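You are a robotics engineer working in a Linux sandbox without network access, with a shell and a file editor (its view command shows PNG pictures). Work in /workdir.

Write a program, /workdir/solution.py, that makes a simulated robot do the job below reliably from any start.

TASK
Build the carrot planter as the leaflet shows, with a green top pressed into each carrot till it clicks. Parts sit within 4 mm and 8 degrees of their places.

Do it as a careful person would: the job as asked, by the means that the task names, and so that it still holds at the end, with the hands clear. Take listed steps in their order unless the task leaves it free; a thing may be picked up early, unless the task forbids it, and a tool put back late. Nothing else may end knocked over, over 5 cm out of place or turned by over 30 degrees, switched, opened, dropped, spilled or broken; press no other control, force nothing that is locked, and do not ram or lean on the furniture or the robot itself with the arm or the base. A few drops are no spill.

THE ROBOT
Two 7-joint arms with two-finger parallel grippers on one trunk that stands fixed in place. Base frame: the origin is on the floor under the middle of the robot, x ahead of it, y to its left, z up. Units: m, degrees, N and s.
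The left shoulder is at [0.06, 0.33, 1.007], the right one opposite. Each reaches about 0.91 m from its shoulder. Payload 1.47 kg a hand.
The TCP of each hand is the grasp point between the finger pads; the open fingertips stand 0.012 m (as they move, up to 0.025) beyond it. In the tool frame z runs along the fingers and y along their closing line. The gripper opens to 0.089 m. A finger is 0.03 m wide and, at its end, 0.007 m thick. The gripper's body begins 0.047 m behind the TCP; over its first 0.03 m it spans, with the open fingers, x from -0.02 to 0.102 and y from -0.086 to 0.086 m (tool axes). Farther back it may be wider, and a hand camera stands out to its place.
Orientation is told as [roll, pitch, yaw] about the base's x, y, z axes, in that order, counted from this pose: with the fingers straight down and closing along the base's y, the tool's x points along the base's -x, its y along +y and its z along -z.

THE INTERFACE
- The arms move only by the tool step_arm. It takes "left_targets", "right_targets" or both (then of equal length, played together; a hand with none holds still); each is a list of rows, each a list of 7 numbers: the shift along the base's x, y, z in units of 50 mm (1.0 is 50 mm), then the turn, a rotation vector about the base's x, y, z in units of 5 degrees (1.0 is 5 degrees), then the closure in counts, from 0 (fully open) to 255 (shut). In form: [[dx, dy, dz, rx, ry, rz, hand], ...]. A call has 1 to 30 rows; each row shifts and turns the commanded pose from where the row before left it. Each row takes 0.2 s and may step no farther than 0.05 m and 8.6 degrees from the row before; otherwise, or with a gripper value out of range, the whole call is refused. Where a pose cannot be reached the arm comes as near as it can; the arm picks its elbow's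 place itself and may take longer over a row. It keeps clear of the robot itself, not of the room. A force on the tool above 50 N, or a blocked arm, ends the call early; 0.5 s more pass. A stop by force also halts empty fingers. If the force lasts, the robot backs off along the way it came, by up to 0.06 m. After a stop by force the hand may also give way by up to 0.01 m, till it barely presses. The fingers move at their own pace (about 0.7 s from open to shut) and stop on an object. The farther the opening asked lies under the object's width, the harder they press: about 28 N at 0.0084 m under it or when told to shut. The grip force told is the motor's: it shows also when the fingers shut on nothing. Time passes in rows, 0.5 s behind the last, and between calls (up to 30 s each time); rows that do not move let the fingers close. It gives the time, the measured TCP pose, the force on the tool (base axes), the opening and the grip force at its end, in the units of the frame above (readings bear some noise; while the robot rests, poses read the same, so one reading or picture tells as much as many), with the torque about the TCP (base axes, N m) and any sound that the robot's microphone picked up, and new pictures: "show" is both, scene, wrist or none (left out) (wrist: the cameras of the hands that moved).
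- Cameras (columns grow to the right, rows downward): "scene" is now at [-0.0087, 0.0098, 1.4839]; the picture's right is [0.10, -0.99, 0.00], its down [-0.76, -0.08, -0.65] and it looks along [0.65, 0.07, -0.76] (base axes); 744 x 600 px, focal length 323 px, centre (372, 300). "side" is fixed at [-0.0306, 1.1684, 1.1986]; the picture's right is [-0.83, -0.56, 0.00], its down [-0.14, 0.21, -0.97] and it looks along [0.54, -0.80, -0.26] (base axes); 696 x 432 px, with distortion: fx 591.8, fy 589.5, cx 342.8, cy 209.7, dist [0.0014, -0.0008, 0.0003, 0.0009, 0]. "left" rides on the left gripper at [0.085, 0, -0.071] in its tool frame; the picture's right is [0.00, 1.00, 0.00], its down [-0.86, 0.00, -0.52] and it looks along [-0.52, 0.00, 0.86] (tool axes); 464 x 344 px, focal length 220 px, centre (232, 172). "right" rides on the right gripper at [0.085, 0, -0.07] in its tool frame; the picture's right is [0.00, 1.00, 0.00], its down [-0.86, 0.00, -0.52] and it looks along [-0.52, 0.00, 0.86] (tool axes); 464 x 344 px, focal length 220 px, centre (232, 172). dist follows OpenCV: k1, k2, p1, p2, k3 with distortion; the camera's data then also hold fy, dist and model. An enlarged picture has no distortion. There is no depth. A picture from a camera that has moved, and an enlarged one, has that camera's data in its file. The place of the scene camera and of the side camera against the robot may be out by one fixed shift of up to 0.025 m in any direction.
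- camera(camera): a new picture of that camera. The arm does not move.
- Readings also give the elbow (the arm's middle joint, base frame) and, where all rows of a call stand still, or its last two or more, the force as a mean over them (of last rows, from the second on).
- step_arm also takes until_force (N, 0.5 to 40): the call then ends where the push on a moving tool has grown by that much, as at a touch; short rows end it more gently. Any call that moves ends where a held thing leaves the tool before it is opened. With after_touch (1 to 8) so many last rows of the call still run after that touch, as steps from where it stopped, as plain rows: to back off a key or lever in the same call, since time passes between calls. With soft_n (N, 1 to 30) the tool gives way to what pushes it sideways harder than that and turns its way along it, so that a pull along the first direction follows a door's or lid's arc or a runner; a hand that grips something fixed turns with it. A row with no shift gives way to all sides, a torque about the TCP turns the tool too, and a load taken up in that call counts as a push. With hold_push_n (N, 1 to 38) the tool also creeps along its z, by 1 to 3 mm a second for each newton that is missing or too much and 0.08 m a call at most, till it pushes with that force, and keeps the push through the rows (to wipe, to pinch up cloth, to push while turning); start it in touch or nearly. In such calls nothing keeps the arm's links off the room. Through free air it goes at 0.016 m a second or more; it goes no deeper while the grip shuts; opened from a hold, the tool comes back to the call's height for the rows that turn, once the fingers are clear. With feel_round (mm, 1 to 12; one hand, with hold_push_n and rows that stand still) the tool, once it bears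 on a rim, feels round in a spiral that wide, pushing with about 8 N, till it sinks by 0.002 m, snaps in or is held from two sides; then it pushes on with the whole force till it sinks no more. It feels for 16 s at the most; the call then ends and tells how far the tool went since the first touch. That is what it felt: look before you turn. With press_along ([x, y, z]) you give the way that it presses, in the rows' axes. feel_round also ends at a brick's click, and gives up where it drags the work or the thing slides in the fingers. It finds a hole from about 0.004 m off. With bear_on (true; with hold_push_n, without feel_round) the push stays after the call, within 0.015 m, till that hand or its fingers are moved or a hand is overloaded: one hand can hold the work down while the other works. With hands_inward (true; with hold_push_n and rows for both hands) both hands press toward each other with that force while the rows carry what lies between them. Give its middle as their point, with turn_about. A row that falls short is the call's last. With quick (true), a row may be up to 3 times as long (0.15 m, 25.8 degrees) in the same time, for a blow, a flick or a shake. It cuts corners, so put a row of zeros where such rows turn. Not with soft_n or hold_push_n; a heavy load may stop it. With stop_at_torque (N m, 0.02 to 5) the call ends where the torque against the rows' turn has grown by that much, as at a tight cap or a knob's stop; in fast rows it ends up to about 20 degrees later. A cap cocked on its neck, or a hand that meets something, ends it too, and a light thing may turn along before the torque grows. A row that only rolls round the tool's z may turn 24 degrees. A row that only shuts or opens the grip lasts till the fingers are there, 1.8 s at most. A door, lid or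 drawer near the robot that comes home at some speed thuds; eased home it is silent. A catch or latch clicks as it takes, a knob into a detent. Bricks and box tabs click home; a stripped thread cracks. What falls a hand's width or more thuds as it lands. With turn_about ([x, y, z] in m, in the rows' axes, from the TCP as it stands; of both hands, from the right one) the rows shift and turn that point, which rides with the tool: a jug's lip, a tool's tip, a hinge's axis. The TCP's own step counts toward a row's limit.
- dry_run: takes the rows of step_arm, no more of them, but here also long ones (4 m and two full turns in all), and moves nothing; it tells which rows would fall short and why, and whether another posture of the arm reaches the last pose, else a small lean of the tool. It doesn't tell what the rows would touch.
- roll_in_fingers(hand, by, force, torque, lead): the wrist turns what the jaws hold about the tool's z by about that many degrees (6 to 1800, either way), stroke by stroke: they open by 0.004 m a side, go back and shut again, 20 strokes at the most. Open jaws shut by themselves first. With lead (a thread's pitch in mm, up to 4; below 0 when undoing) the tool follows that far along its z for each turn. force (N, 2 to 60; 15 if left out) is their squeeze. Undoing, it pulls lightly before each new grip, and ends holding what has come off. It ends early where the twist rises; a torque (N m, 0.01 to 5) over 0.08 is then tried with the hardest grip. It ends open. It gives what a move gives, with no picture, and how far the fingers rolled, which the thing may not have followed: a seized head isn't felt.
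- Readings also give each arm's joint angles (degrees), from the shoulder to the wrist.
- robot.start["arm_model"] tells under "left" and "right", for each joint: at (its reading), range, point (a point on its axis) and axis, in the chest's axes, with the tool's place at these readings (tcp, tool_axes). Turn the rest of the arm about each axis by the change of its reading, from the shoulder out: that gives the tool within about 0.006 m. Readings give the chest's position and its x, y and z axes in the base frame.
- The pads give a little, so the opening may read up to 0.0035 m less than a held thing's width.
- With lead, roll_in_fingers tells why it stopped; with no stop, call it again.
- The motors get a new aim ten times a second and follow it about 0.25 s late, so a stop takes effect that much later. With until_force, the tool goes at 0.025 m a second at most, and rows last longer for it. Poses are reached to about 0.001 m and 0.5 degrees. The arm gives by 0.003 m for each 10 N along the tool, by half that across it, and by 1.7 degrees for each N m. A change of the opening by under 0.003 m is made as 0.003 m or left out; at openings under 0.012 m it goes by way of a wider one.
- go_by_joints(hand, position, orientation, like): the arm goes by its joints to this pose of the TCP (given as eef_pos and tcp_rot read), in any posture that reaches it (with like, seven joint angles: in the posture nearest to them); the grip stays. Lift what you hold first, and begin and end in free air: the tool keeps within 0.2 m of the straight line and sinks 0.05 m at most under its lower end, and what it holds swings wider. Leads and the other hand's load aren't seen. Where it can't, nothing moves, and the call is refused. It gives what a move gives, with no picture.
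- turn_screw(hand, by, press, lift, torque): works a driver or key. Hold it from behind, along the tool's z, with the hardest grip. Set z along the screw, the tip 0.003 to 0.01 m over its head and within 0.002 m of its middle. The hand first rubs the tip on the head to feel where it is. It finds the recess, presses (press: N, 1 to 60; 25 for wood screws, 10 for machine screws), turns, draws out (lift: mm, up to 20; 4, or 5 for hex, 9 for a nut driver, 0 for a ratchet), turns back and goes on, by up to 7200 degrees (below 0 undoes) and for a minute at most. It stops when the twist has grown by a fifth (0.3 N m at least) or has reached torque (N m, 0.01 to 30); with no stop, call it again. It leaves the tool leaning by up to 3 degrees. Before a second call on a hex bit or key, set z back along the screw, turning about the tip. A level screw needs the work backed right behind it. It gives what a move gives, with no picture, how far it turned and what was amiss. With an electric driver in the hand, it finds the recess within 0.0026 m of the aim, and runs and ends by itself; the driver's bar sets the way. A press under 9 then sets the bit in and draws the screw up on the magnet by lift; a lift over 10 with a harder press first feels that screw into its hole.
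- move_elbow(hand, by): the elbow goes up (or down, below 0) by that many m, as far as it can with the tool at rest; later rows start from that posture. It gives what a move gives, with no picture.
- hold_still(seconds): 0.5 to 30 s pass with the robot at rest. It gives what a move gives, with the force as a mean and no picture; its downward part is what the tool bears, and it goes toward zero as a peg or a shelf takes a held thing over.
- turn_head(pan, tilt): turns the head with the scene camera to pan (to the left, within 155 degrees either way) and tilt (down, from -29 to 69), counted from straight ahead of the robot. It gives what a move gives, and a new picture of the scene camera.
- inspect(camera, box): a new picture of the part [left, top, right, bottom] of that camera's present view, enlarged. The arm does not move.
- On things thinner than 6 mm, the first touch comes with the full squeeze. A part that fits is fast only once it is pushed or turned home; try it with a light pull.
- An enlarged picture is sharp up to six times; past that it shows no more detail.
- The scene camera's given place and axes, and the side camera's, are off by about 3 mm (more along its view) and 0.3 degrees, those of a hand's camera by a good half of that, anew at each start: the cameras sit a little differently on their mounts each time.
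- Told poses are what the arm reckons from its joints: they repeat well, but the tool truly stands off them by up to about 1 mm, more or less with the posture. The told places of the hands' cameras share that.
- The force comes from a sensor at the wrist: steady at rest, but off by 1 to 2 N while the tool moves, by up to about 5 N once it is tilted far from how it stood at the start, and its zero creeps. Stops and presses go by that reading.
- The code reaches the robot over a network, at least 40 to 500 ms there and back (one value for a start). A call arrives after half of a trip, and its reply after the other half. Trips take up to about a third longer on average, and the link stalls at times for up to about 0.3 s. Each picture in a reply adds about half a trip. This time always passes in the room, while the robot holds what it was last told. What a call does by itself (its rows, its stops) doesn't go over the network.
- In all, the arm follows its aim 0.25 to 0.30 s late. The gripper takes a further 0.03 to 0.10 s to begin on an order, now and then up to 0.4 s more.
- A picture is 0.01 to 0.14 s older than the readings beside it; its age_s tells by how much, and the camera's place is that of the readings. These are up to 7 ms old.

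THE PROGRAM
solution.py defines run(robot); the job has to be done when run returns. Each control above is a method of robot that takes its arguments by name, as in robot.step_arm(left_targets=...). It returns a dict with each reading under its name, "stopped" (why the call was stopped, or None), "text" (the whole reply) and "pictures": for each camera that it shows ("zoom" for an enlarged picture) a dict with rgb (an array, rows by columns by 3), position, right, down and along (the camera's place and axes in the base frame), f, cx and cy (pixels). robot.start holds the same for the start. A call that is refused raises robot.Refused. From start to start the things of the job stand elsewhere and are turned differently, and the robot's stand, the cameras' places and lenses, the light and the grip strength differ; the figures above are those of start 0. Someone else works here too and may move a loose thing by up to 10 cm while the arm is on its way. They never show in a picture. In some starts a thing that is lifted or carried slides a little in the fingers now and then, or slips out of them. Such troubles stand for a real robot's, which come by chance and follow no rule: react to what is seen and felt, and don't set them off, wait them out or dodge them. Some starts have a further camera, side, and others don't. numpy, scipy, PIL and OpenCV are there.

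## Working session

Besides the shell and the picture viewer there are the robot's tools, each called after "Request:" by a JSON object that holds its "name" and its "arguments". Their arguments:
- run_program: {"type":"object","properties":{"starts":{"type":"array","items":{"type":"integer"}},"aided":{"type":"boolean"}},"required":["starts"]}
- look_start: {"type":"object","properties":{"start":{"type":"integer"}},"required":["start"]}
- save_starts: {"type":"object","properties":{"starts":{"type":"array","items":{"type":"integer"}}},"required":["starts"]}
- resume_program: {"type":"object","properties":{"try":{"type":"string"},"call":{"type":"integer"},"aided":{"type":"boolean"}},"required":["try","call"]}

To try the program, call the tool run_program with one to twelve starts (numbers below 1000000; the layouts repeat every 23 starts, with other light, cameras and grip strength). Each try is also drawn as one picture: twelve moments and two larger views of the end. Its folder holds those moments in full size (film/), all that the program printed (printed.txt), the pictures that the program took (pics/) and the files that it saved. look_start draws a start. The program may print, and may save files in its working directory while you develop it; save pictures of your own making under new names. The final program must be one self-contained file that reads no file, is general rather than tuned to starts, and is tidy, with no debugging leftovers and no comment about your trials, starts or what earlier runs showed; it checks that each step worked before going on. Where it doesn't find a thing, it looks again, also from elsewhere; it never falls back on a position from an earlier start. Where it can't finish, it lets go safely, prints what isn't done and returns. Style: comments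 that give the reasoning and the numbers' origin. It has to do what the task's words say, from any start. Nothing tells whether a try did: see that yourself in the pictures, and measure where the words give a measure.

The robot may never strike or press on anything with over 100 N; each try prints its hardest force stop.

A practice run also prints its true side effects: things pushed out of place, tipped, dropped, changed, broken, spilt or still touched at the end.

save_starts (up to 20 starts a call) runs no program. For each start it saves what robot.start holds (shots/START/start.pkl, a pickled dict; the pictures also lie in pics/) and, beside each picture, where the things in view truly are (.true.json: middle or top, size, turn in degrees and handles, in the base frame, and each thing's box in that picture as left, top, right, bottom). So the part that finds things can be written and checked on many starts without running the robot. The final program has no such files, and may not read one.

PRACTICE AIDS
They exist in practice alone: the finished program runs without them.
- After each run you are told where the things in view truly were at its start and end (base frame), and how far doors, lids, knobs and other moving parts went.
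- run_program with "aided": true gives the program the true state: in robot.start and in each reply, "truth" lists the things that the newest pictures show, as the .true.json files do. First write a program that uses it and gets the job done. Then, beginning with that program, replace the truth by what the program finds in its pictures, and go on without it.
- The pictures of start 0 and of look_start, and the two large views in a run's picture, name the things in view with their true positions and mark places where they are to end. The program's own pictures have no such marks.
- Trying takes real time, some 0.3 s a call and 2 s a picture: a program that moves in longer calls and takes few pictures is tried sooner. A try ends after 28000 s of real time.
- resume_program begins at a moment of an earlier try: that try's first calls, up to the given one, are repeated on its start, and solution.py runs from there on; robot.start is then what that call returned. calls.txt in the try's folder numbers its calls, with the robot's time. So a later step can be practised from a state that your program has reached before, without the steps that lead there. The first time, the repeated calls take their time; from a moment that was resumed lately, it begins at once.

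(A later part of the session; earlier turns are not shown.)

```bash
cd /workdir && cat src/50_rig.py src/55_find.py
```

```text
# ----------------------------------------------------------------------------------------------------------
# Moving and looking
# ----------------------------------------------------------------------------------------------------------

class Setback(Exception):
    """Something went wrong that a fresh look and another try may mend."""


class Part:
    """One part: its pose T (None while unknown), and its place in the planter once it is built in."""

    def __init__(self, kind):
        self.kind, self.T, self.place = kind, None, None

    @property
    def solids(self):
        return placed(self.T, self.kind.solids)

    @property
    def middle(self):
        return apply(self.T, self.kind.middle)


class Rig:
    """The robot among the parts. All poses that go in and out are in the kit's frame."""

    def __init__(self, robot, parts):
        self.robot, self.readings, self.parts = robot, robot.start, parts
        self.calibration = Calibration()
        self.closure = dict.fromkeys(HANDS, 0)
        # For a hand that holds a part: the part, and its pose in the tool's frame.
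        self.held = {}
        self.replies, self.lenses = "", dict(robot.start["pictures"])

    def call(self, control, **arguments):
        try:
            reply = getattr(self.robot, control)(**arguments)
        except self.robot.Refused as refusal:
            raise Setback(f"{control} was refused: {refusal}") from None
        if "left_eef_pos" in reply:
            self.readings = reply
            self.replies += reply["text"]
            for hand, (part, seat) in self.held.items():
                part.T = self.tool(hand) @ seat
        return reply

    def tool(self, hand):
        R = Rotation.from_euler("xyz", self.readings[hand + "_tcp_rot"], degrees=True).as_matrix() @ FINGERS_DOWN
        return self.calibration.base @ pose(1000 * np.array(self.readings[hand + "_eef_pos"]), R)

    def joints(self, hand):
        return np.array(self.readings[hand + "_joint angles"], float)

    def opening(self, hand):
        return 1000 * self.readings[hand + "_opening"]

    def force(self, hand):
        return self.calibration.base[:3, :3] @ self.readings[hand + "_ft_force"]

    def frames(self, hand, joints):
        return self.calibration.base @ link_frames(hand, joints)

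    def body(self, hand, joints=None):
        """The solids of an arm with its hand, as it stands or at the given joint angles."""
        frames = self.frames(hand, self.joints(hand) if joints is None else joints)
        return np.concatenate([arm_solids(hand, frames), placed(self.calibration.base, COLUMN[hand]),
                               placed(self.tool(hand) if joints is None else frames[4],
                                      hand_solids(self.opening(hand)))])

    def others(self, *left_out):
        return [part.solids for part in self.parts if part.T is not None and part not in left_out]

    def scenery(self, *left_out):
        """All solids but the arms and the given parts."""
        return np.concatenate([KIT.solids, ROOM, placed(self.calibration.base, TRUNK), *self.others(*left_out)])

    def clearance(self, hand, joints, obstacles, carried=None):
        """How far the arm, and the solids that it carries, stay from the obstacles and from the arm itself."""
        frames = self.frames(hand, joints)
        links = arm_solids(hand, frames)
        column = np.broadcast_to(placed(self.calibration.base, COLUMN[hand]), links[:, :1].shape)
        inner = placed(inv(frames[4]), np.concatenate([column, links[:, :7]], 1))
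        least = np.minimum(gaps(links, obstacles, 50) - 10, gaps(inner, hand_solids(60), 40))
        if carried is not None:
            least = np.minimum(least, gaps(placed(frames[4], carried), obstacles, 30))
        return least

    def posture(self, hand, way, obstacles, near):
        """The cheapest joint angles for a row of tool poses that are to be passed in straight lines, and the cost."""
        chain, cost = [], 0.0
        for T in way:
            family = postures(hand, inv(self.calibration.base) @ T)
            if not len(family):
                return None, np.inf
            if chain:
                jumps = np.linalg.norm(chain[-1][:, None] - family, axis=2)
                cost = cost + np.where(jumps.min(1) > 60, np.inf, (jumps.min(1) / 30) ** 2)
                chain.append(family[jumps.argmin(1)])
            else:
                chain.append(evenly(family, 50))
        chain = np.array(chain)
        spare = np.minimum(chain - JOINT_LOW, JOINT_HIGH - chain).min(0)
        clear = self.clearance(hand, chain.reshape(-1, 7), obstacles).reshape(len(way), -1).min(0)
        # A high elbow stays off the table, and one on its own side out of the scene camera's view.
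        _, outward, up = ((link_frames(hand, chain[0])[1][:, :3, 3] - SHOULDER[hand]) * np.sign(SHOULDER[hand])).T
        cost = (cost + 3 * np.sum(ramp(spare, 22, 0) ** 2, 1) + np.where(clear < 5, np.inf, 4 * ramp(clear, 35, 5))
                + 2 * ramp(up, 150, -100) + 2 * ramp(outward, -50, -220) + np.linalg.norm(chain[0] - near, axis=1) / 120)
        return chain[:, cost.argmin()], cost.min()

    def route(self, hand, goal):
        """Joint angles to pass on the way to the goal: the shortest free path through ever more random stops."""
        part, seat = self.held.get(hand, (None, None))
        obstacles = np.concatenate([self.scenery(part), self.body(OTHER[hand])])
        carried = np.concatenate([hand_solids(self.opening(hand))] + ([placed(seat, part.kind.solids)] if part else []))
        ends = np.array([self.joints(hand), goal])
        at_ends, tools = self.clearance(hand, ends, obstacles, carried), self.frames(hand, ends)[4]
        if at_ends[1] < 1:
            return None

        def free(joints):
            # The ends may be tight; away from them the margin grows.
            margin = np.min(at_ends - 2 + 0.5 * np.abs(joints[:, None] - ends).max(2), 1).clip(max=22)
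            x, y, z = self.frames(hand, joints)[4][:, :3, 3].T
            # A part is carried low and over the table, so that it comes to no harm if it should slip.
            low = (x > min(-230, tools[:, 0, 3].min() - 8)) & (np.abs(y) < 600) & (z < tools[:, 2, 3].max() + 110)
            return (self.clearance(hand, joints, obstacles, carried) >= margin) & (low | (part is None))

        def stop(scatter):
            share = np.clip(RANDOM.uniform(-0.2, 1.2), 0, 1)
            joints = ends[0] + share * (ends[1] - ends[0]) + RANDOM.normal(0, scatter, 7)
            T = self.frames(hand, joints)[4]
            T[:3, 3] = (tools[0] + share * (tools[1] - tools[0]))[:3, 3] + RANDOM.normal(0, 2 * scatter, 3)
            family = postures(hand, inv(self.calibration.base) @ raised(T, RANDOM.uniform(0, 100 + 2 * scatter)))
            return family[np.argsort(np.linalg.norm(family - joints, axis=1))[:1]]

        stops, passable = ends, {}
        for scatter in (3, 10, 20, 35, 50, 70):
            lengths = np.linalg.norm(stops[:, None] - stops, axis=2)
            lengths += 25 + lengths ** 2 / 500
            while len(passable) < 8 * len(stops):
                for (i, j), verdict in passable.items():
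                    lengths[i, j] = lengths[j, i] = lengths[i, j] * verdict
                previous, path = dijkstra(lengths, indices=1, return_predecessors=True)[1], [0]
                while previous[path[-1]] >= 0:
                    path.append(previous[path[-1]])
                if len(path) == 1:
                    break
                for i, j in itertools.pairwise(path):
                    if (i, j) not in passable:
                        line = np.linspace(stops[i], stops[j], int(np.abs(stops[i] - stops[j]).max() / 2) + 3)
                        passable[i, j] = free(line[2::6]).all() and free(line).all()
                    if not passable[i, j]:
                        break
                else:
                    return stops[path[1:]]
            more = np.vstack([ends] + [stop(scatter) for _ in range(40)])
            stops = np.vstack([stops, more[2:][free(more)[2:]]])
        return None

    def swing(self, hand, goal):
        """Goes straight in the joints, in parts short enough for go_by_joints to accept their bulge."""
        start = self.joints(hand)
        tools = link_frames(hand, np.linspace(start, goal, 9))[4]
        points = tools[:, :3, 3]
        if (np.linalg.norm(points - np.linspace(points[0], points[-1], 9), axis=1).max() > 150
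                or points[:, 2].min() < points[::8, 2].min() - 35):
            self.swing(hand, (start + goal) / 2)
            return self.swing(hand, goal)
        euler = Rotation.from_matrix(tools[-1, :3, :3] @ FINGERS_DOWN).as_euler("xyz", degrees=True)
        reply = self.call("go_by_joints", hand=hand, position=(points[-1] / 1000).tolist(),
                          orientation=euler.tolist(), like=goal.tolist())
        if reply["stopped"]:
            raise Setback(f"the {hand} arm was stopped: {reply['stopped']}")

    def follow(self, hand, goal):
        """Goes to the joint angles through free air, if there is a way."""
        path = self.route(hand, goal) if np.abs(goal - self.joints(hand)).max() > 0.3 else []
        for joints in [] if path is None else path:
            self.swing(hand, joints)
        return path is not None

    def travel(self, hand, goal):
        """The same, with the other arm making way if it has to."""
        if not (self.follow(hand, goal) or self.rest(OTHER[hand]) and self.follow(hand, goal)):
            raise Setback(f"the {hand} arm finds no free way")

    def rest(self, hand):
        """Folds an arm up over its shoulder, out of the other's way and of the scene camera's view."""
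        if np.abs(self.joints(hand)[:6] - REST).max() < 8:
            return True
        rolls = sorted((-90, 0, 90), key=lambda roll: abs(roll - self.joints(hand)[6]))
        return any(self.follow(hand, np.append(REST, roll)) for roll in rolls)

    def make_room(self, hand, chain):
        """Takes the other arm away if it stands near any of the postures that this one is about to take."""
        if self.clearance(hand, chain, self.body(OTHER[hand]), hand_solids(FULL_OPENING)).min() < 29:
            self.rest(OTHER[hand])

    def glide(self, hand, T, pace=20.0, **options):
        """Moves the tool straight to T, by `pace` in each row of 0.2 s. Tells whether it got there unstopped."""
        shift, now = T[:3, 3] - self.tool(hand)[:3, 3], self.tool(hand)[:3, :3]
        turn = Rotation.from_matrix(T[:3, :3] @ now.T).as_rotvec(degrees=True)
        count = int(max(np.linalg.norm(shift) / pace, np.linalg.norm(turn) / min(pace, 6))) + 1
        row = (np.array([shift / 50, turn / 5]) @ self.calibration.base[:3, :3] / count).ravel().tolist()
        for rows in np.array_split(np.arange(count), -(-count // 30)):
            if self.call("step_arm", **{hand + "_targets": [row + [self.closure[hand]]] * len(rows)},
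                         **options)["stopped"]:
                return False
        return True

    def jaws(self, hand, opening):
        self.closure[hand] = int(round(255 * np.clip(1 - opening / FULL_OPENING, 0, 1)))
        self.call("step_arm", **{hand + "_targets": [[0] * 6 + [self.closure[hand]]]})

    def view(self, camera, picture):
        return View(picture, self.calibration.camera_pose(camera, picture),
                    np.concatenate([self.body(hand) for hand in HANDS]), self.calibration.balance(camera))

    def outlook(self, camera):
        """A view from where the camera is now, good for its geometry only: the picture in it is an old one."""
        view = self.view(camera, self.lenses[camera])
        if camera in HANDS:
            view.T = self.tool(camera) @ CAMERA_ON_HAND @ self.calibration.mounts[camera]
        return view

    def photograph(self, camera, points=None, learn=False):
        """A new view, registered on the kit; enlarged about the points, if any are given."""
        if points is None:
            picture = self.call("camera", camera=camera)["pictures"][camera]
        else:
            outlook = self.outlook(camera)
            pixels, scale = outlook.project(points)
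            # Some of the surroundings come along, for their edges tell where the camera is.
            margin = 35 * np.median(scale)
            low, high = (np.clip(corner, 0, outlook.size) for corner in (pixels.min(0) - margin, pixels.max(0) + margin))
            half = outlook.size / 2 * max(1 / 6, *((high - low) / outlook.size))
            centre = np.clip((low + high) / 2, half, outlook.size - half)
            corners = np.round([*(centre - half), *(centre + half)]).astype(int).tolist()
            picture = self.call("inspect", camera=camera, box=corners)["pictures"]["zoom"]
        view = self.view(camera, picture)
        self.calibration.register(camera, view, self.scenery(), learn)
        return view

    def aim_camera(self, hand, points, distance, dislike, left_out=()):
        """Brings a hand's camera to where it sees the points, from a direction with little `dislike`."""
        turns = grid(np.arange(0, 360, 12), np.arange(5, 76, 10)).reshape(-1, 2)
        R = rot(EZ, turns[:, 0]) @ rot(EY, turns[:, 1])
        target, outward, scenery = points.mean(0), R[:, :, 2], self.scenery(*left_out)
        obstacles = np.concatenate([scenery, self.body(OTHER[hand])])
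        blocked = np.mean([first_hit(point, outward, obstacles) < distance for point in points], 0)
        # The points are to show above the picture's middle, since the fingers cover its lower part.
        R = R[:, None] @ rot(EZ, np.arange(0, 360, 30)) @ rot(EX, 180 - 12)
        tools = (pose(target + distance * outward[:, None], R) @ inv(CAMERA_ON_HAND)).reshape(-1, 4, 4)
        costs = np.repeat(dislike(outward) + 12 * blocked, R.shape[1]) + RANDOM.random(len(tools))
        costs += 20 * ramp(stretch(hand, inv(self.calibration.base) @ tools), 560, 660) + 20 * (tools[:, 2, 2] > 0.2)
        obstacles, order = np.concatenate([self.scenery(), self.body(OTHER[hand])]), np.argsort(costs)[:500]
        order = order[gaps(placed(tools[order], hand_solids(FULL_OPENING)), obstacles, 40) > 35]
        best, least = None, np.inf
        for i in order[:40]:
            chain, cost = self.posture(hand, [tools[i]], obstacles, self.joints(hand))
            if cost + costs[i] < least:
                best, least = chain[0], cost + costs[i]
        return best is not None and self.follow(hand, best)


# ----------------------------------------------------------------------------------------------------------
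# Finding the kit and the parts
# ----------------------------------------------------------------------------------------------------------

# Spots on the table for each hand to look at, and from where: every corner is seen from two sides.
VANTAGES = {"left": [((-60, 110, 30), (-0.4, 0.1, 1)), ((90, 320, 20), (-0.1, -0.3, 1)),
                     ((40, 400, 20), (-0.1, 0.6, 1)), ((-130, 340, 20), (-0.3, 0.3, 1))],
            "right": [((-60, -90, 30), (-0.4, -0.1, 1)), ((50, -270, 30), (-0.1, 0.55, 1)),
                      ((50, -320, 30), (-0.1, -0.45, 1)), ((-120, -290, 20), (-0.3, 0, 1))]}


def find_kit(rig):
    """Fixes the kit's frame from the scene camera, turning the head until it shows the mat."""
    for pan, tilt in ((0, 50), (-25, 50), (25, 50), (0, 35)):
        rig.calibration = Calibration()
        picture = rig.lenses["scene"] = rig.call("turn_head", pan=pan, tilt=tilt)["pictures"]["scene"]
        rig.calibration.base = inv(find_mat(rig.view("scene", picture))[0]) @ rig.calibration.base
        if rig.calibration.register("scene", rig.view("scene", picture), rig.scenery(), True, spread(7, 0.6)) > 0.65:
            for hand in HANDS:
                rig.photograph(hand, learn=True)
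            return True
    return False


def scene_views(rig, learn=False):
    """The table's left, middle and right, enlarged."""
    return [rig.photograph("scene", rectangle(-30, y, 180, 110, 30), learn) for y in (370, 0, -330)]


def survey(rig, hands=HANDS):
    """Views of the whole table from many sides, which also teach the calibration."""
    views = []
    for hand in hands:
        rig.rest(OTHER[hand])
        for spot, side in VANTAGES[hand]:
            rig.aim_camera(hand, np.array([spot], float), 270, lambda outward: angle(outward, side) / 5)
            views.append(rig.photograph(hand, learn=True))
    rig.rest(hands[-1])
    return views + scene_views(rig, learn=True)
```

```bash
cd /workdir && cat src/60_plan.py dev/drv_common.py dev/d1.py dev/du.py dev/c8.py dev/c9.py; ps aux | grep c8 | head -3
```

```text
# ----------------------------------------------------------------------------------------------------------
# Choosing a grasp that suits both where a part lies and where it is to go
# ----------------------------------------------------------------------------------------------------------

# The hand comes in along its fingers from this far, lifts a part by this much, and halts this far over a mouth.
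APPROACH, LIFT, HOVER = 55.0, 50.0, 28.0


class Pinch:
    """All the ways of closing the jaws across one spot of a part, as tool poses in the part's frame.

    The hand may swing round the closing line, and the spot may lie on the pads at several depths behind the
    fingertips and offsets from their middle. `cost` tells how unwelcome the pinch is, `play` how much wider
    the jaws stand on each side as they come. A `rough` pinch only serves to bring the part into the open.
    """

    def __init__(self, spot, closing, width, depths, offsets=(0,), cost=0.0, play=5.0, rough=False):
        self.spot, self.width, self.play, self.rough = np.array(spot, float), width, play, rough
        swing, depth, offset = np.array(list(itertools.product(range(36), depths, offsets)), float).T
        R = rot(closing, 10 * swing) @ axes(closing, EY if closing[0] else EX)[:, [1, 2, 0]]
        on_pad = np.column_stack([offset, 0 * offset, fingertip(width) - depth])
        self.grasps = pose(self.spot - np.einsum("nij,nj->ni", R, on_pad), R).reshape(36, -1, 4, 4)
        self.costs = (cost + 8 / depth + (offset / 8) ** 2).reshape(36, -1)


class Handling:
    """How a kind of part is handled.

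    `turns` leave it as good as before, `entry` is how deep it goes into its place, `slide` how much of that
    it may slide on its own where the fingers can't follow, and `release` how far each finger then opens.
    """

    def __init__(self, pinches, turns, entry, slide, release):
        self.pinches, self.turns = pinches, np.array(turns)
        self.entry, self.slide, self.release = entry, slide, release


def across_top(degrees):
    """A pinch on the rim of a lying top, at a slant to its width."""
    closing, along = (rot(EX, degrees) @ axis for axis in (EY, EZ))
    rim = TOP.corners[np.abs((TOP.corners - 35 * EZ) @ along) < 15] @ closing
    return Pinch(35 * along[2] * along + closing * (rim.max() + rim.min()) / 2, closing, np.ptp(rim), (2, 3.5),
                 (-6, 0, 6), cost=4, play=3, rough=True)


HANDLING = {
    SIDE_PANEL: Handling([Pinch((0, y, 40), EX, 6, (13,), cost=abs(y) / 20, play=7) for y in (0, 40)]
                         + [Pinch((0, y, 27), EZ, 54, (2, 6), (-8, 0, 8), cost=8 + y / 20) for y in (0, 40)],
                         SIDE_PANEL.same, POST_Z - BASE_Z, 52, 4),
    END_PANEL: Handling([Pinch((0, 0, 49), EX, 6, (5,), play=6),
                         Pinch((0, 0, 44), EY, 38.8, (2, 6), (-8, 0, 8), cost=6, play=4)],
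                        END_PANEL.same, POST_Z - BASE_Z, 40, 4),
    SOIL: Handling([Pinch((0, y, 4), EX, 58, (3, 8), cost=y / 15) for y in (0, 42)], SOIL.same, 12, 6, 4),
    CARROT: Handling([Pinch((0, 0, 86), EY, 29, (5, 10), (-8, 0, 8), play=4),
                      Pinch((0, 0, 55), EY, 27.5, (5, 8), cost=3, play=3, rough=True)],
                     pose(R=rot(EZ, np.arange(0, 360, 15))), 70, 12, 2.5),
    TOP: Handling([Pinch((0, 0, 45), EY, 32, (2, 3.3, 8), (-11, -6, 0, 6, 11), play=3),
                   Pinch((0, 0, 38), EX, 8, (12,)), *map(across_top, range(30, 180, 30))], TOP.same, 10, 2, 2),
    SIGN: Handling([Pinch(spot, side * closing, width, depths, cost=cost) for side in (-1, 1)
                    for spot, closing, width, depths, cost in (((0, 0, 112), EX, 7, (13,), 0),
                                                               ((0, 0, 62), EY, 10, (3, 10), 1),
                                                               ((0, 0, 62), EX, 10, (3, 10), 1),
                                                               ((0, 0, 106), EY, 72, (2, 10), 2))],
                   SIGN.same, SOCKET_Z - BASE_Z, 4, 4)}


def tightness(tools, width, play, obstacles):
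    """The cost of putting the hand at each of the poses with its jaws a little open; infinite if it won't fit.

    The first two obstacles are the table and the mat, which the fingertips may all but touch.
    """
    costs = np.full(tools.shape[:-2], np.inf)
    fits = tools[..., 2, 2] < 0.2
    total = np.zeros(np.count_nonzero(fits))
    for solids, others, least, ample in ((finger_solids(width + 2 * play), obstacles[2:], 0.5, 4),
                                         (palm_solids(width + 2 * play), obstacles, 2, 14),
                                         (finger_solids(width + 2 * play), obstacles[:2], 0.7, 0.8),
                                         (finger_solids(width), obstacles[:2], 0.7, 0.8)):
        if not fits.any():
            return costs
        gap = gaps(placed(tools[fits], solids), others, ample)
        fits[fits], total = gap > least, (total + 4 * ramp(gap, ample, least) ** 2)[gap > least]
    costs[fits] = total
    return costs


class Move:
    """A way to bring a part to a goal: which hand, which pinch, and the tool's pose on the part at both ends."""

    def __init__(self, part, hand, pinch, grasp, turn, goal, slide):
        self.part, self.hand, self.pinch, self.grasp = part, hand, pinch, grasp
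        self.turn, self.goal, self.slide = turn, goal, slide


def backed(T, distance):
    return T @ pose(-distance * EZ)


def way_cost(rig, hand, tool, rise, opening, obstacles, near):
    """Postures for the tool's pose, drawn back and raised; and their cost, if the hand is free between them."""
    passed = np.array([T for share in (0.15, 0.35, 0.65, 1)
                       for T in (backed(tool, share * APPROACH), raised(tool, share * rise))])
    if gaps(placed(passed, hand_solids(opening)), obstacles, 1).min() < 0.3:
        return None, np.inf
    return rig.posture(hand, [backed(tool, APPROACH), tool, raised(tool, rise)], obstacles, near)


def plan(rig, part, goals, aside=False, ignore=None):
    """The cheapest Move that brings the part to one of the goal poses, or None.

    All grasps are first priced by the room around the hand. The arm's postures take longer to work out, so
    they are priced only for the cheapest grasp of the moment, until one stays the cheapest.
    """
    handling, obstacles = HANDLING[part.kind], rig.scenery(part, ignore)
    ends = [part.T @ handling.turns, (np.array(goals)[:, None] @ handling.turns).reshape(-1, 4, 4)]
    slides = [0] if aside else np.linspace(0, handling.slide, int(handling.slide / 3) + 2)
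    rises = LIFT, (LIFT if aside else handling.entry + HOVER)
    rows, room, slid, tools = [], [[], []], [], []
    for pinch in handling.pinches:
        if pinch.rough and not aside:
            continue
        costs = pinch.costs + np.where(gaps(placed(pinch.grasps, palm_solids(pinch.width)), part.kind.solids) < 3, np.inf, 0)
        picks = ends[0][:, None, None] @ pinch.grasps
        costs = costs + tightness(picks, pinch.width, pinch.play, obstacles) + 3 * (1 + picks[..., 2, 2])
        swings, variants = np.nonzero(costs.min(0) < np.inf)
        puts = ends[1][:, None] @ pinch.grasps[swings, variants]
        put_costs, heights = np.full(puts.shape[:2], np.inf), np.zeros(puts.shape[:2])
        for slide in slides:
            worth = put_costs > 0.3 * slide
            again = np.full(worth.shape, np.inf)
            again[worth] = tightness(raised(puts[worth], slide), pinch.width, handling.release, obstacles) + 0.3 * slide
            heights[again < put_costs], put_costs = slide, np.minimum(again, put_costs)
        rows += [(pinch, pinch.grasps[s, v], len(tools) + s) for s, v in zip(swings, variants)]
        tools += list(pinch.grasps[:, 0])
        room[0].append(costs[:, swings, variants])
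        room[1].append(put_costs)
        slid.append(heights)
    if not rows:
        return None
    room, slid, group = [np.hstack(costs) for costs in room], np.hstack(slid), [row[2] for row in rows]
    # Grasps that differ only by the spot on the pads share their postures.
    lengths = [np.array([stretch(hand, inv(rig.calibration.base) @ end[:, None] @ np.array(tools)) for hand in HANDS])
               for end in ends]
    guessed = [np.where(length > 642, np.inf, 2.5 + 4 * ramp(length, 570, 640)) for length in lengths]
    priced, chains = [np.full(length.shape, np.nan) for length in lengths], {}
    for step in range(250):
        costs = [room[e] + np.where(np.isnan(priced[e]), guessed[e] + 0.04 * step, priced[e])[:, :, group] for e in (0, 1)]
        totals = costs[0].min(1) + costs[1].min(1)
        h, row = np.unravel_index(totals.argmin(), totals.shape)
        if totals[h, row] == np.inf:
            break
        (pinch, grasp, g), hand, chosen = rows[row], HANDS[h], [cost[h, :, row].argmin() for cost in costs]
        for e, i in enumerate(chosen):
            if np.isnan(priced[e][h, i, g]):
                slide, near = (slid[i, row], chains[0, h, chosen[0], g][2]) if e else (0, rig.joints(hand))
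                chains[e, h, i, g], priced[e][h, i, g] = way_cost(
                    rig, hand, raised(ends[e][i] @ grasp, slide), rises[e] - slide,
                    pinch.width + 2 * (handling.release if e else pinch.play), obstacles, near)
                break
        else:
            move = Move(part, hand, pinch, grasp, handling.turns[chosen[0]], ends[1][chosen[1]], slid[chosen[1], row])
            move.cost, move.chains = totals[h, row], [chains[e, h, i, g] for e, i in enumerate(chosen)]
            move.steps, move.detail = step, np.array([room[0][chosen[0], row], room[1][chosen[1], row], priced[0][h, chosen[0], g], priced[1][h, chosen[1], g]])
            return move
    return None


def open_spots(rig, part):
    """A few free spots to lay a part on, in easy reach and with its upper end toward the nearer shoulder."""
    spots = np.pad(grid(np.arange(-225, 40, 15.0), np.arange(-540, 541, 20.0)).reshape(-1, 2), ((0, 0), (0, 1)))
    shoulders = apply(rig.calibration.base, [SHOULDER[hand] for hand in HANDS])
    toward = (shoulders[np.linalg.norm(spots[:, None] - shoulders, axis=2).argmin(1)] - spots)[:, :2]
    lying = part.kind.rests[np.argmin([np.ptp((part.kind.corners @ R.T)[:, 2]) for R in part.kind.rests])]
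    chosen = []
    for swerve in (0, -50, 50, -90, 90):
        R = rot(EZ, np.degrees(np.arctan2(toward[:, 1], toward[:, 0])) + swerve) @ lying
        poses = pose(spots - R @ part.kind.middle, R)
        points = part.kind.corners @ R.swapaxes(1, 2) + poses[:, None, :3, 3]
        levels = ground(spots[:, None] + 1.3 * (points - spots[:, None]))
        poses[:, 2, 3] += levels[:, 0] - points[..., 2].min(1)
        room = gaps(placed(poses, part.kind.solids), rig.scenery(part)[2:], 45)
        costs = (np.abs(np.linalg.norm(toward, axis=1) - 500) / 50 + np.linalg.norm(spots - part.middle, axis=1) / 150
                 + 6 * ramp(room, 45, 10))
        costs[(np.ptp(levels, axis=1) > 0) | (room < 10) | (points[..., 0].min(1) < -250)] = np.inf
        chosen += [poses[costs.argmin()]] * bool(costs.min() < np.inf)
    return chosen


PLACES = {SIDE_PANEL: [pose((x, MIDDLE_Y, BASE_Z)) for x in (26, -26)],
          END_PANEL: [pose((0, MIDDLE_Y + y, BASE_Z), rot(EZ, 90)) for y in (-123, 123)],
          SOIL: [pose((0, MIDDLE_Y, BASE_Z + 54))],
          CARROT: [pose((0, MIDDLE_Y + y, 8)) for y in HOLE_YS],
          TOP: [pose((0, MIDDLE_Y + y, 98)) for y in HOLE_YS[::-1]],
          SIGN: [pose((0, SOCKET_Y, BASE_Z))]}




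# ---- development driver
import pickle, time, traceback
np.set_printoptions(precision=2, suppress=True, linewidth=200)
LOG = []; LAST = [None]
_call = Rig.call
def call(self, control, **kw):
    t = time.time()
    r = _call(self, control, **kw)
    for p in (r.get("pictures") or {}).values(): LAST[0] = p
    LOG.append((control, kw, {k: v for k, v in r.items() if k != "pictures"}, time.time() - t))
    if r.get("stopped") and "as much as was asked" not in r["stopped"]: print("STOP", len(LOG), control, r["stopped"])
    known = ("t:", "left", "right", "chest", "head pan", "stops so", "stopped", "hardest")
    extra = [l for l in r["text"].split("\n") if not l.startswith(known)] if "left_eef_pos" in r else []
    if extra: print("   TEXT", len(LOG), extra)
    return r
Rig.call = call
VIEWS = []
_photo = Rig.photograph
def photograph(self, camera, *a, **k):
    v = _photo(self, camera, *a, **k)
    v.number = len(LOG)
    VIEWS.append(dict(n=len(LOG), camera=camera, T=v.T, picture=dict(LAST[0], rgb=cv2.imencode(".jpg", np.asarray(LAST[0]["rgb"], np.uint8)[..., ::-1], [cv2.IMWRITE_JPEG_QUALITY, 96, cv2.IMWRITE_JPEG_SAMPLING_FACTOR, cv2.IMWRITE_JPEG_SAMPLING_FACTOR_444])[1].tobytes()), robot_solids=v.robot_solids, balance=self.calibration.balance(camera), base=self.calibration.base.copy(), mounts=dict(self.calibration.mounts),
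                      parts=[(p.kind.name, p.T) for p in self.parts], tools={h: self.tool(h) for h in HANDS}))
    return v
Rig.photograph = photograph
def save():
    pickle.dump((LOG, VIEWS), open("log.pkl", "wb"))
    print("calls", len(LOG), "real in calls", round(sum(l[3] for l in LOG)), "cpu", round(time.process_time()))
def make_parts():
    parts = []
    for kind, homes in ((SIDE_PANEL, [(-92, 0, 0), (-138, 0, 0)]), (END_PANEL, [(-130, 250, 0), (-130, 330, 0)]), (SOIL, [(-202.3, 0, 12)]), (CARROT, [None] * 5), (TOP, [None] * 5), (SIGN, [(45, -290, 0)])):
        for h in homes:
            parts.append(Part(kind)); parts[-1].T = None if h is None else pose(h)
    return parts
def run(robot):
    rig = Rig(robot, make_parts())
    try:
        print(find_kit(rig))
        survey(rig)
        print(rig.readings["t"], np.sqrt(np.diag(rig.calibration.covariance)).reshape(4, 6) * [1, 1, 1, 57, 57, 57])
    finally:
        save()
import pickle,glob,time,json,sys
from util import loadpic,montage,truth
from sol import *
np.set_printoptions(precision=2,suppress=True,linewidth=170)
def robot_solids(B,r):
    S=[]
    for h in HANDS:
        F=B@link_frames(h,np.array(r[h+'_joint angles']))
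        S+=[placed(T,s) for T,s in zip(F,LINKS[h]+[hand_solids(r[h+'_opening']*1000)])]
    return np.concatenate(S)
def start_views(s):
    st=pickle.load(open(f'/workdir/shots/{s}/start.pkl','rb')); c=Calibration()
    mk=lambda n:View(st['pictures'][n],c.camera_pose(n,st['pictures'][n]),robot_solids(c.base,st))
    K,sc=find_mat(mk('scene')); c.base=inv(K)@c.base; V={};sh=[sc]
    for n in c.CAMERAS:
        V[n]=mk(n); sh.append(c.register(n,V[n],KIT.solids,True,spread(7,0.6) if n=='scene' else None))
    return c,V,np.array(sh)
def overlay(view,items,solids=KIT.solids,s=1):
    im=cv2.resize(np.clip(view.rgb,0,255).astype(np.uint8),None,fx=s,fy=s,interpolation=cv2.INTER_CUBIC)
    for shape,T in items:
        for u,v in view.project(expected_edges(view,shape,T,solids)[0])[0]*s: im[int(v):int(v)+1+(s>1),int(u):int(u)+1+(s>1)]=(255,0,255) if shape is not KIT else (0,255,255)
    return im
def cal_views():
    from util import calpics
    G,K=calpics(); K=K.copy(); K[:3,3]*=1000; V={}
    names=pickle.load(open('/workdir/dev/groups7.pkl','rb'))
    for g,ns in zip(G,names):
        for p,n in zip(g,ns):
            T=pose(1000*p['position'],axes(p['along'],p['right']))
            i=int(n.split('/')[-1][:3])
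            V[i]=View(p,T,placed(T@inv(CAMERA_ON_HAND),hand_solids(88.8)) if i<115 else ROOM[:0])
    return V,inv(K)
KINDS={k.name:k for k in (SIDE_PANEL,END_PANEL,SOIL,CARROT,TOP,SIGN)}
NAMES={'carrot top':TOP,'long side panel':SIDE_PANEL,'short end panel':END_PANEL,'soil board':SOIL,'garden sign':SIGN,'wooden carrot':CARROT}
def rundir(r): return sorted(glob.glob(f'/workdir/runs/{r}' if '_' in r else f'/workdir/runs/{r}_*'))[0]
def load_run(r):
    L,D=pickle.load(open(rundir(r)+'/log.pkl','rb'))
    fs=sorted([f for f in glob.glob(rundir(r)+'/pics/*.png') if '/000_' not in f],key=lambda f:int(f.split('/')[-1].split('_')[0]))
    ns=[i+1 for i,l in enumerate(L) if l[0] in('turn_head','camera','inspect')]
    for d in D:
        if 'picture' not in d: d['file']=fs[ns.index(d['n'])]
    return L,D
def run_view(d):
    p=d.get('picture') or loadpic(d['file'])
    if isinstance(p['rgb'],bytes): p=dict(p,rgb=cv2.imdecode(np.frombuffer(p['rgb'],np.uint8),1)[...,::-1])
    v=View(p,d['T'],d['robot_solids'],d['balance']); v.d=d; return v
def label(im,t):
    im=np.ascontiguousarray(im); cv2.putText(im,str(t),(4,16),0,0.55,(255,0,0),2); return im
def small(v,items=(),w=464):
    return label(cv2.resize(overlay(v,items),(w,w*3//4),interpolation=cv2.INTER_AREA),v.d['n'])
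from du import *
out={}
for r in sorted(glob.glob('/workdir/runs/00[78]_*')):
    r=r.split('/')[-1]
    L,D=load_run(r); V=[run_view(d) for d in D][2:]; B=D[-1]['base']
    s=int(r.split('start')[1])%23; th=truth(s); parts=[];o=f'{r} L{s} '
    err=lambda kind,T:min(np.linalg.norm(apply(B,np.array(t['centre'])*1000)-apply(T,kind.middle)) for t in th if NAMES[t['name']] is kind)
    home=[(KINDS[n],T) for n,T in D[0]['parts'] if T is not None]
    for kind,T0 in home:
        T,_,sh=fit(kind,T0,V,np.concatenate([KIT.solids]+[placed(T,k.solids) for k,T in home if T is not T0]),spread(3,3),doubt=spread(1,1))
        parts.append((kind.name,T));o+=f' {err(kind,T):.1f}/{sh:.2f}'
    for kind in (CARROT,TOP):
        o+=' |'
        for i in range(5):
            T=search(kind,V,[placed(T,KINDS[n].solids) for n,T in parts])
            if T is None: o+=' NONE';break
            parts.append((kind.name,T));o+=f' {err(kind,T):.1f}'
    print(o,flush=True); out[s]=(B,parts)
    pickle.dump(out,open('layouts.pkl','wb'))
from du import *
import types
LAY=pickle.load(open('layouts.pkl','rb'))
def fake(B,parts):
    st={'pictures':{}}
    for h in HANDS: st[h+'_joint angles']=np.append(REST,0);st[h+'_opening']=.088
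    P=[]
    for n,T in parts: P.append(Part(KINDS[n]));P[-1].T=T.copy()
    rig=Rig(types.SimpleNamespace(start=st),P);rig.calibration.base=B;return rig
def desc(m):
    pk=m.part.T@m.turn@m.grasp; pt=m.goal@m.grasp; pad=apply(inv(m.grasp),m.pinch.spot)
    return f"{m.hand[0]} w{m.pinch.width:.0f} d{fingertip(m.pinch.width)-pad[2]:.1f} o{pad[0]:.0f} tilt {angle(pk[:3,2],-EZ):.0f}>{angle(pt[:3,2],-EZ):.0f} az{np.degrees(np.arctan2(pt[1,2],pt[0,2])):.0f} slide {m.slide:.0f} cost {m.cost:.1f} {m.detail.round(1)} n{m.steps}"
def go(rig,verbose=True):
    for kind,places in PLACES.items():
        for place in places:
            for tries in range(4):
                t0=time.time()
                loose=[p for p in rig.parts if p.kind is kind and p.place is None]
                if not loose: break
                ms=[m for m in (plan(rig,p,[place]) for p in loose) if m]
                if ms:
                    m=min(ms,key=lambda m:m.cost)
                    if verbose or m.cost>17: print('  ',kind.name,m.part.middle.round(),desc(m),f'{time.time()-t0:.1f}s')
                    m.part.T=m.part.place=m.goal; rig.readings[m.hand+'_joint angles']=m.chains[1][0];break
                ms=[m for m in (plan(rig,p,open_spots(rig,p),True) for p in loose) if m]
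                if not ms:
                    bl=[o for o in rig.parts if o.place is None and o not in loose and any(np.linalg.norm(o.middle-p.middle)<130 and plan(rig,p,open_spots(rig,p),True,o) for p in loose)]
                    ms=[m for m in (plan(rig,p,open_spots(rig,p),True) for p in bl) if m]
                if not ms: print('   FAIL',kind.name,place[:3,3],[p.middle.round() for p in loose]); loose[0].T=loose[0].place=place;break
                m=min(ms,key=lambda m:m.cost);print('   ASIDE',m.part.kind.name,m.part.middle.round(),m.goal[:3,3].round(),desc(m),f'{time.time()-t0:.1f}s'); m.part.T=m.goal
if __name__=='__main__':
    for s in map(int,sys.argv[2:]):
        print('layout',s,inv(LAY[s][0])[:2,3].round()); go(fake(*LAY[s]),sys.argv[1]=='v')
agent     2564  0.0  0.0   4320  2652 ?        S    21:41   0:00 grep c8
```

View /workdir/start0/pics/000_scene.png

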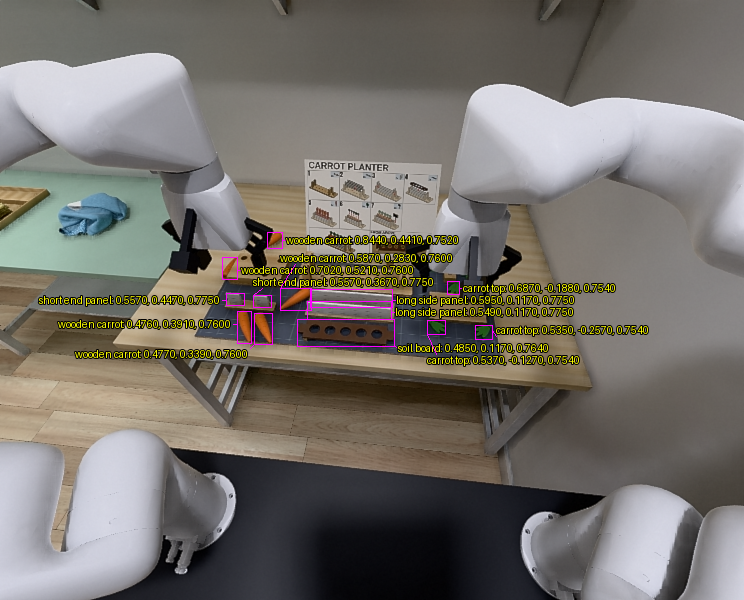

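```bash
cd /workdir && ls runs runs/002*/ pics | head -60; ls runs/002*/pics | head -40; ls /tmp/*.png /tmp/*.jpg 2>/dev/null | head -40; cat dev/util.py
```

```text
pics:
m1.png
m2.png

runs:
002_start0
003_start0
004_start7
005_start7
007_start2
007_start9
008_start12
008_start31
008_start33
008_start47
008_start5
008_start52
008_start57
008_start69
008_start7
008_start72
008_start96

runs/002_start0/:
film.png
printed.txt
solution.py
import json, glob, pickle, numpy as np, cv2
from PIL import Image
from kin import *
np.set_printoptions(precision=4,suppress=True,linewidth=170)
def loadpic(path):
    path=path[:-4] if path.endswith('.png') else path
    p=json.load(open(path+'.json'))
    for k in ('position','right','down','along'): p[k]=np.array(p[k])
    p['rgb']=np.array(Image.open(path+'.png').convert('RGB'))
    return p
def proj(p,X):
    d=np.asarray(X)-p['position']; z=d@p['along']
    return np.stack([p['cx']+p['f']*(d@p['right'])/z,p['cy']+p.get('fy',p['f'])*(d@p['down'])/z],-1)
def ray(p,uv):
    uv=np.asarray(uv,float)
    return p['along']+((uv[...,0:1]-p['cx'])/p['f'])*p['right']+((uv[...,1:2]-p['cy'])/p.get('fy',p['f']))*p['down']
def onz(p,uv,z):
    r=ray(p,uv); return p['position']+r*((z-p['position'][2])/r[...,2:3])
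def truth(s):
    seen={}
    for f in glob.glob(f'/workdir/shots/{s}/pics/*.true.json'):
        for t in json.load(open(f))['things']: seen[(t['name'],tuple(t['centre']))]=t
    return list(seen.values())
def kit_of(things):
    # provisional frame: origin on the soil board's place + 0.2 ahead, z on the mat
    b=[t for t in things if t['name']=='soil board'][0]; g=[t for t in things if t['name']=='garden sign'][0]
    d=np.array(g['centre'][:2])-b['centre'][:2]
    yaw=np.degrees(np.arctan2(d[1],d[0])-np.arctan2(-0.29,0.2465))
    R=rot(EZ,yaw)
    return pose(np.array([*b['centre'][:2],0.748])+R@[0.2,0,0],R)
def ortho(p,K,z,xr,yr,mm):
    xs=np.arange(xr[1],xr[0],-mm/1000);ys=np.arange(yr[1],yr[0],-mm/1000)
    X,Y=np.meshgrid(xs,ys,indexing='ij')
    uv=proj(p,apply(K,np.stack([X,Y,np.full_like(X,z)],-1))).astype(np.float32)-0.5
    return cv2.remap(p['rgb'],uv[...,0],uv[...,1],cv2.INTER_CUBIC)
def montage(ims,cols,path,scale=1):
    ims=[cv2.resize(i,None,fx=scale,fy=scale,interpolation=cv2.INTER_AREA if scale<1 else cv2.INTER_CUBIC) if scale!=1 else i for i in ims]
    h=max(i.shape[0] for i in ims);w=max(i.shape[1] for i in ims);rows=-(-len(ims)//cols)
    W=np.zeros((rows*h,cols*w,3),np.uint8)
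    for k,i in enumerate(ims): W[k//cols*h:k//cols*h+i.shape[0],k%cols*w:k%cols*w+i.shape[1]]=i
    Image.fromarray(W).save(path)
def tri(obs):
    A=np.zeros((3,3));b=np.zeros(3)
    for p,uv in obs:
        d=unit(ray(p,uv));M=np.eye(3)-np.outer(d,d);A+=M;b+=M@p['position']
    X=np.linalg.solve(A,b)
    return X,max(np.linalg.norm(np.cross(X-p['position'],unit(ray(p,uv)))) for p,uv in obs)
def gridded(im,xr,yr,mm,step):
    im=im.copy()
    for y in np.arange(np.ceil(yr[0]/step)*step,yr[1],step):
        u=int(round((yr[1]-y)*1000/mm)); cv2.line(im,(u,0),(u,8),(255,0,0),1); im[::6,min(u,im.shape[1]-1)]=(255,0,0); cv2.putText(im,f'{y*1000:.0f}',(u-10,20),0,0.35,(255,0,255))
    for x in np.arange(np.ceil(xr[0]/step)*step,xr[1],step):
        v=int(round((xr[1]-x)*1000/mm)); im[min(v,im.shape[0]-1),::6]=(255,0,0); cv2.putText(im,f'{x*1000:.0f}',(2,v),0,0.35,(255,0,255))
    return im
def calpics():
    G=pickle.load(open('/workdir/dev/groups7.pkl','rb')); D,K,Cs=pickle.load(open('/workdir/dev/fit7.pkl','rb')); out=[];i=0
    for g in G:
        out.append([])
        for f in g:
            p=loadpic(f);C=Cs[i];i+=1
            p.update(position=C[:3,3],right=C[:3,0],down=C[:3,1],along=C[:3,2]);out[-1].append(p)
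    return out,K
def orthom(ps,*a):
    im=ortho(ps[0],*a)
    for p in ps[1:]:
        m=ortho(dict(p,rgb=np.full_like(p['rgb'],255)),*a)>254; im=np.where(m,ortho(p,*a),im)
    return imls: cannot access 'runs/002*/pics': No such file or directory
```

```bash
cd /workdir && ls runs/003*/ runs/003*/pics | head -60; ls pics; python -c "
from PIL import Image
import glob
for f in sorted(glob.glob('runs/003*/pics/*zoom*.png')): print(f, Image.open(f).size)
"
```

```text
runs/003_start0/:
calls.txt
film.png
pics
printed.txt
solution.py

runs/003_start0/pics:
002_zoom.png
006_zoom.png
007_zoom.png
008_zoom.png
009_zoom.png
011_zoom.png
012_zoom.png
m1.png
m2.png
runs/003_start0/pics/002_zoom.png (744, 600)
runs/003_start0/pics/006_zoom.png (744, 600)
runs/003_start0/pics/007_zoom.png (744, 600)
runs/003_start0/pics/008_zoom.png (744, 600)
runs/003_start0/pics/009_zoom.png (744, 600)
runs/003_start0/pics/011_zoom.png (696, 434)
runs/003_start0/pics/012_zoom.png (696, 434)
```

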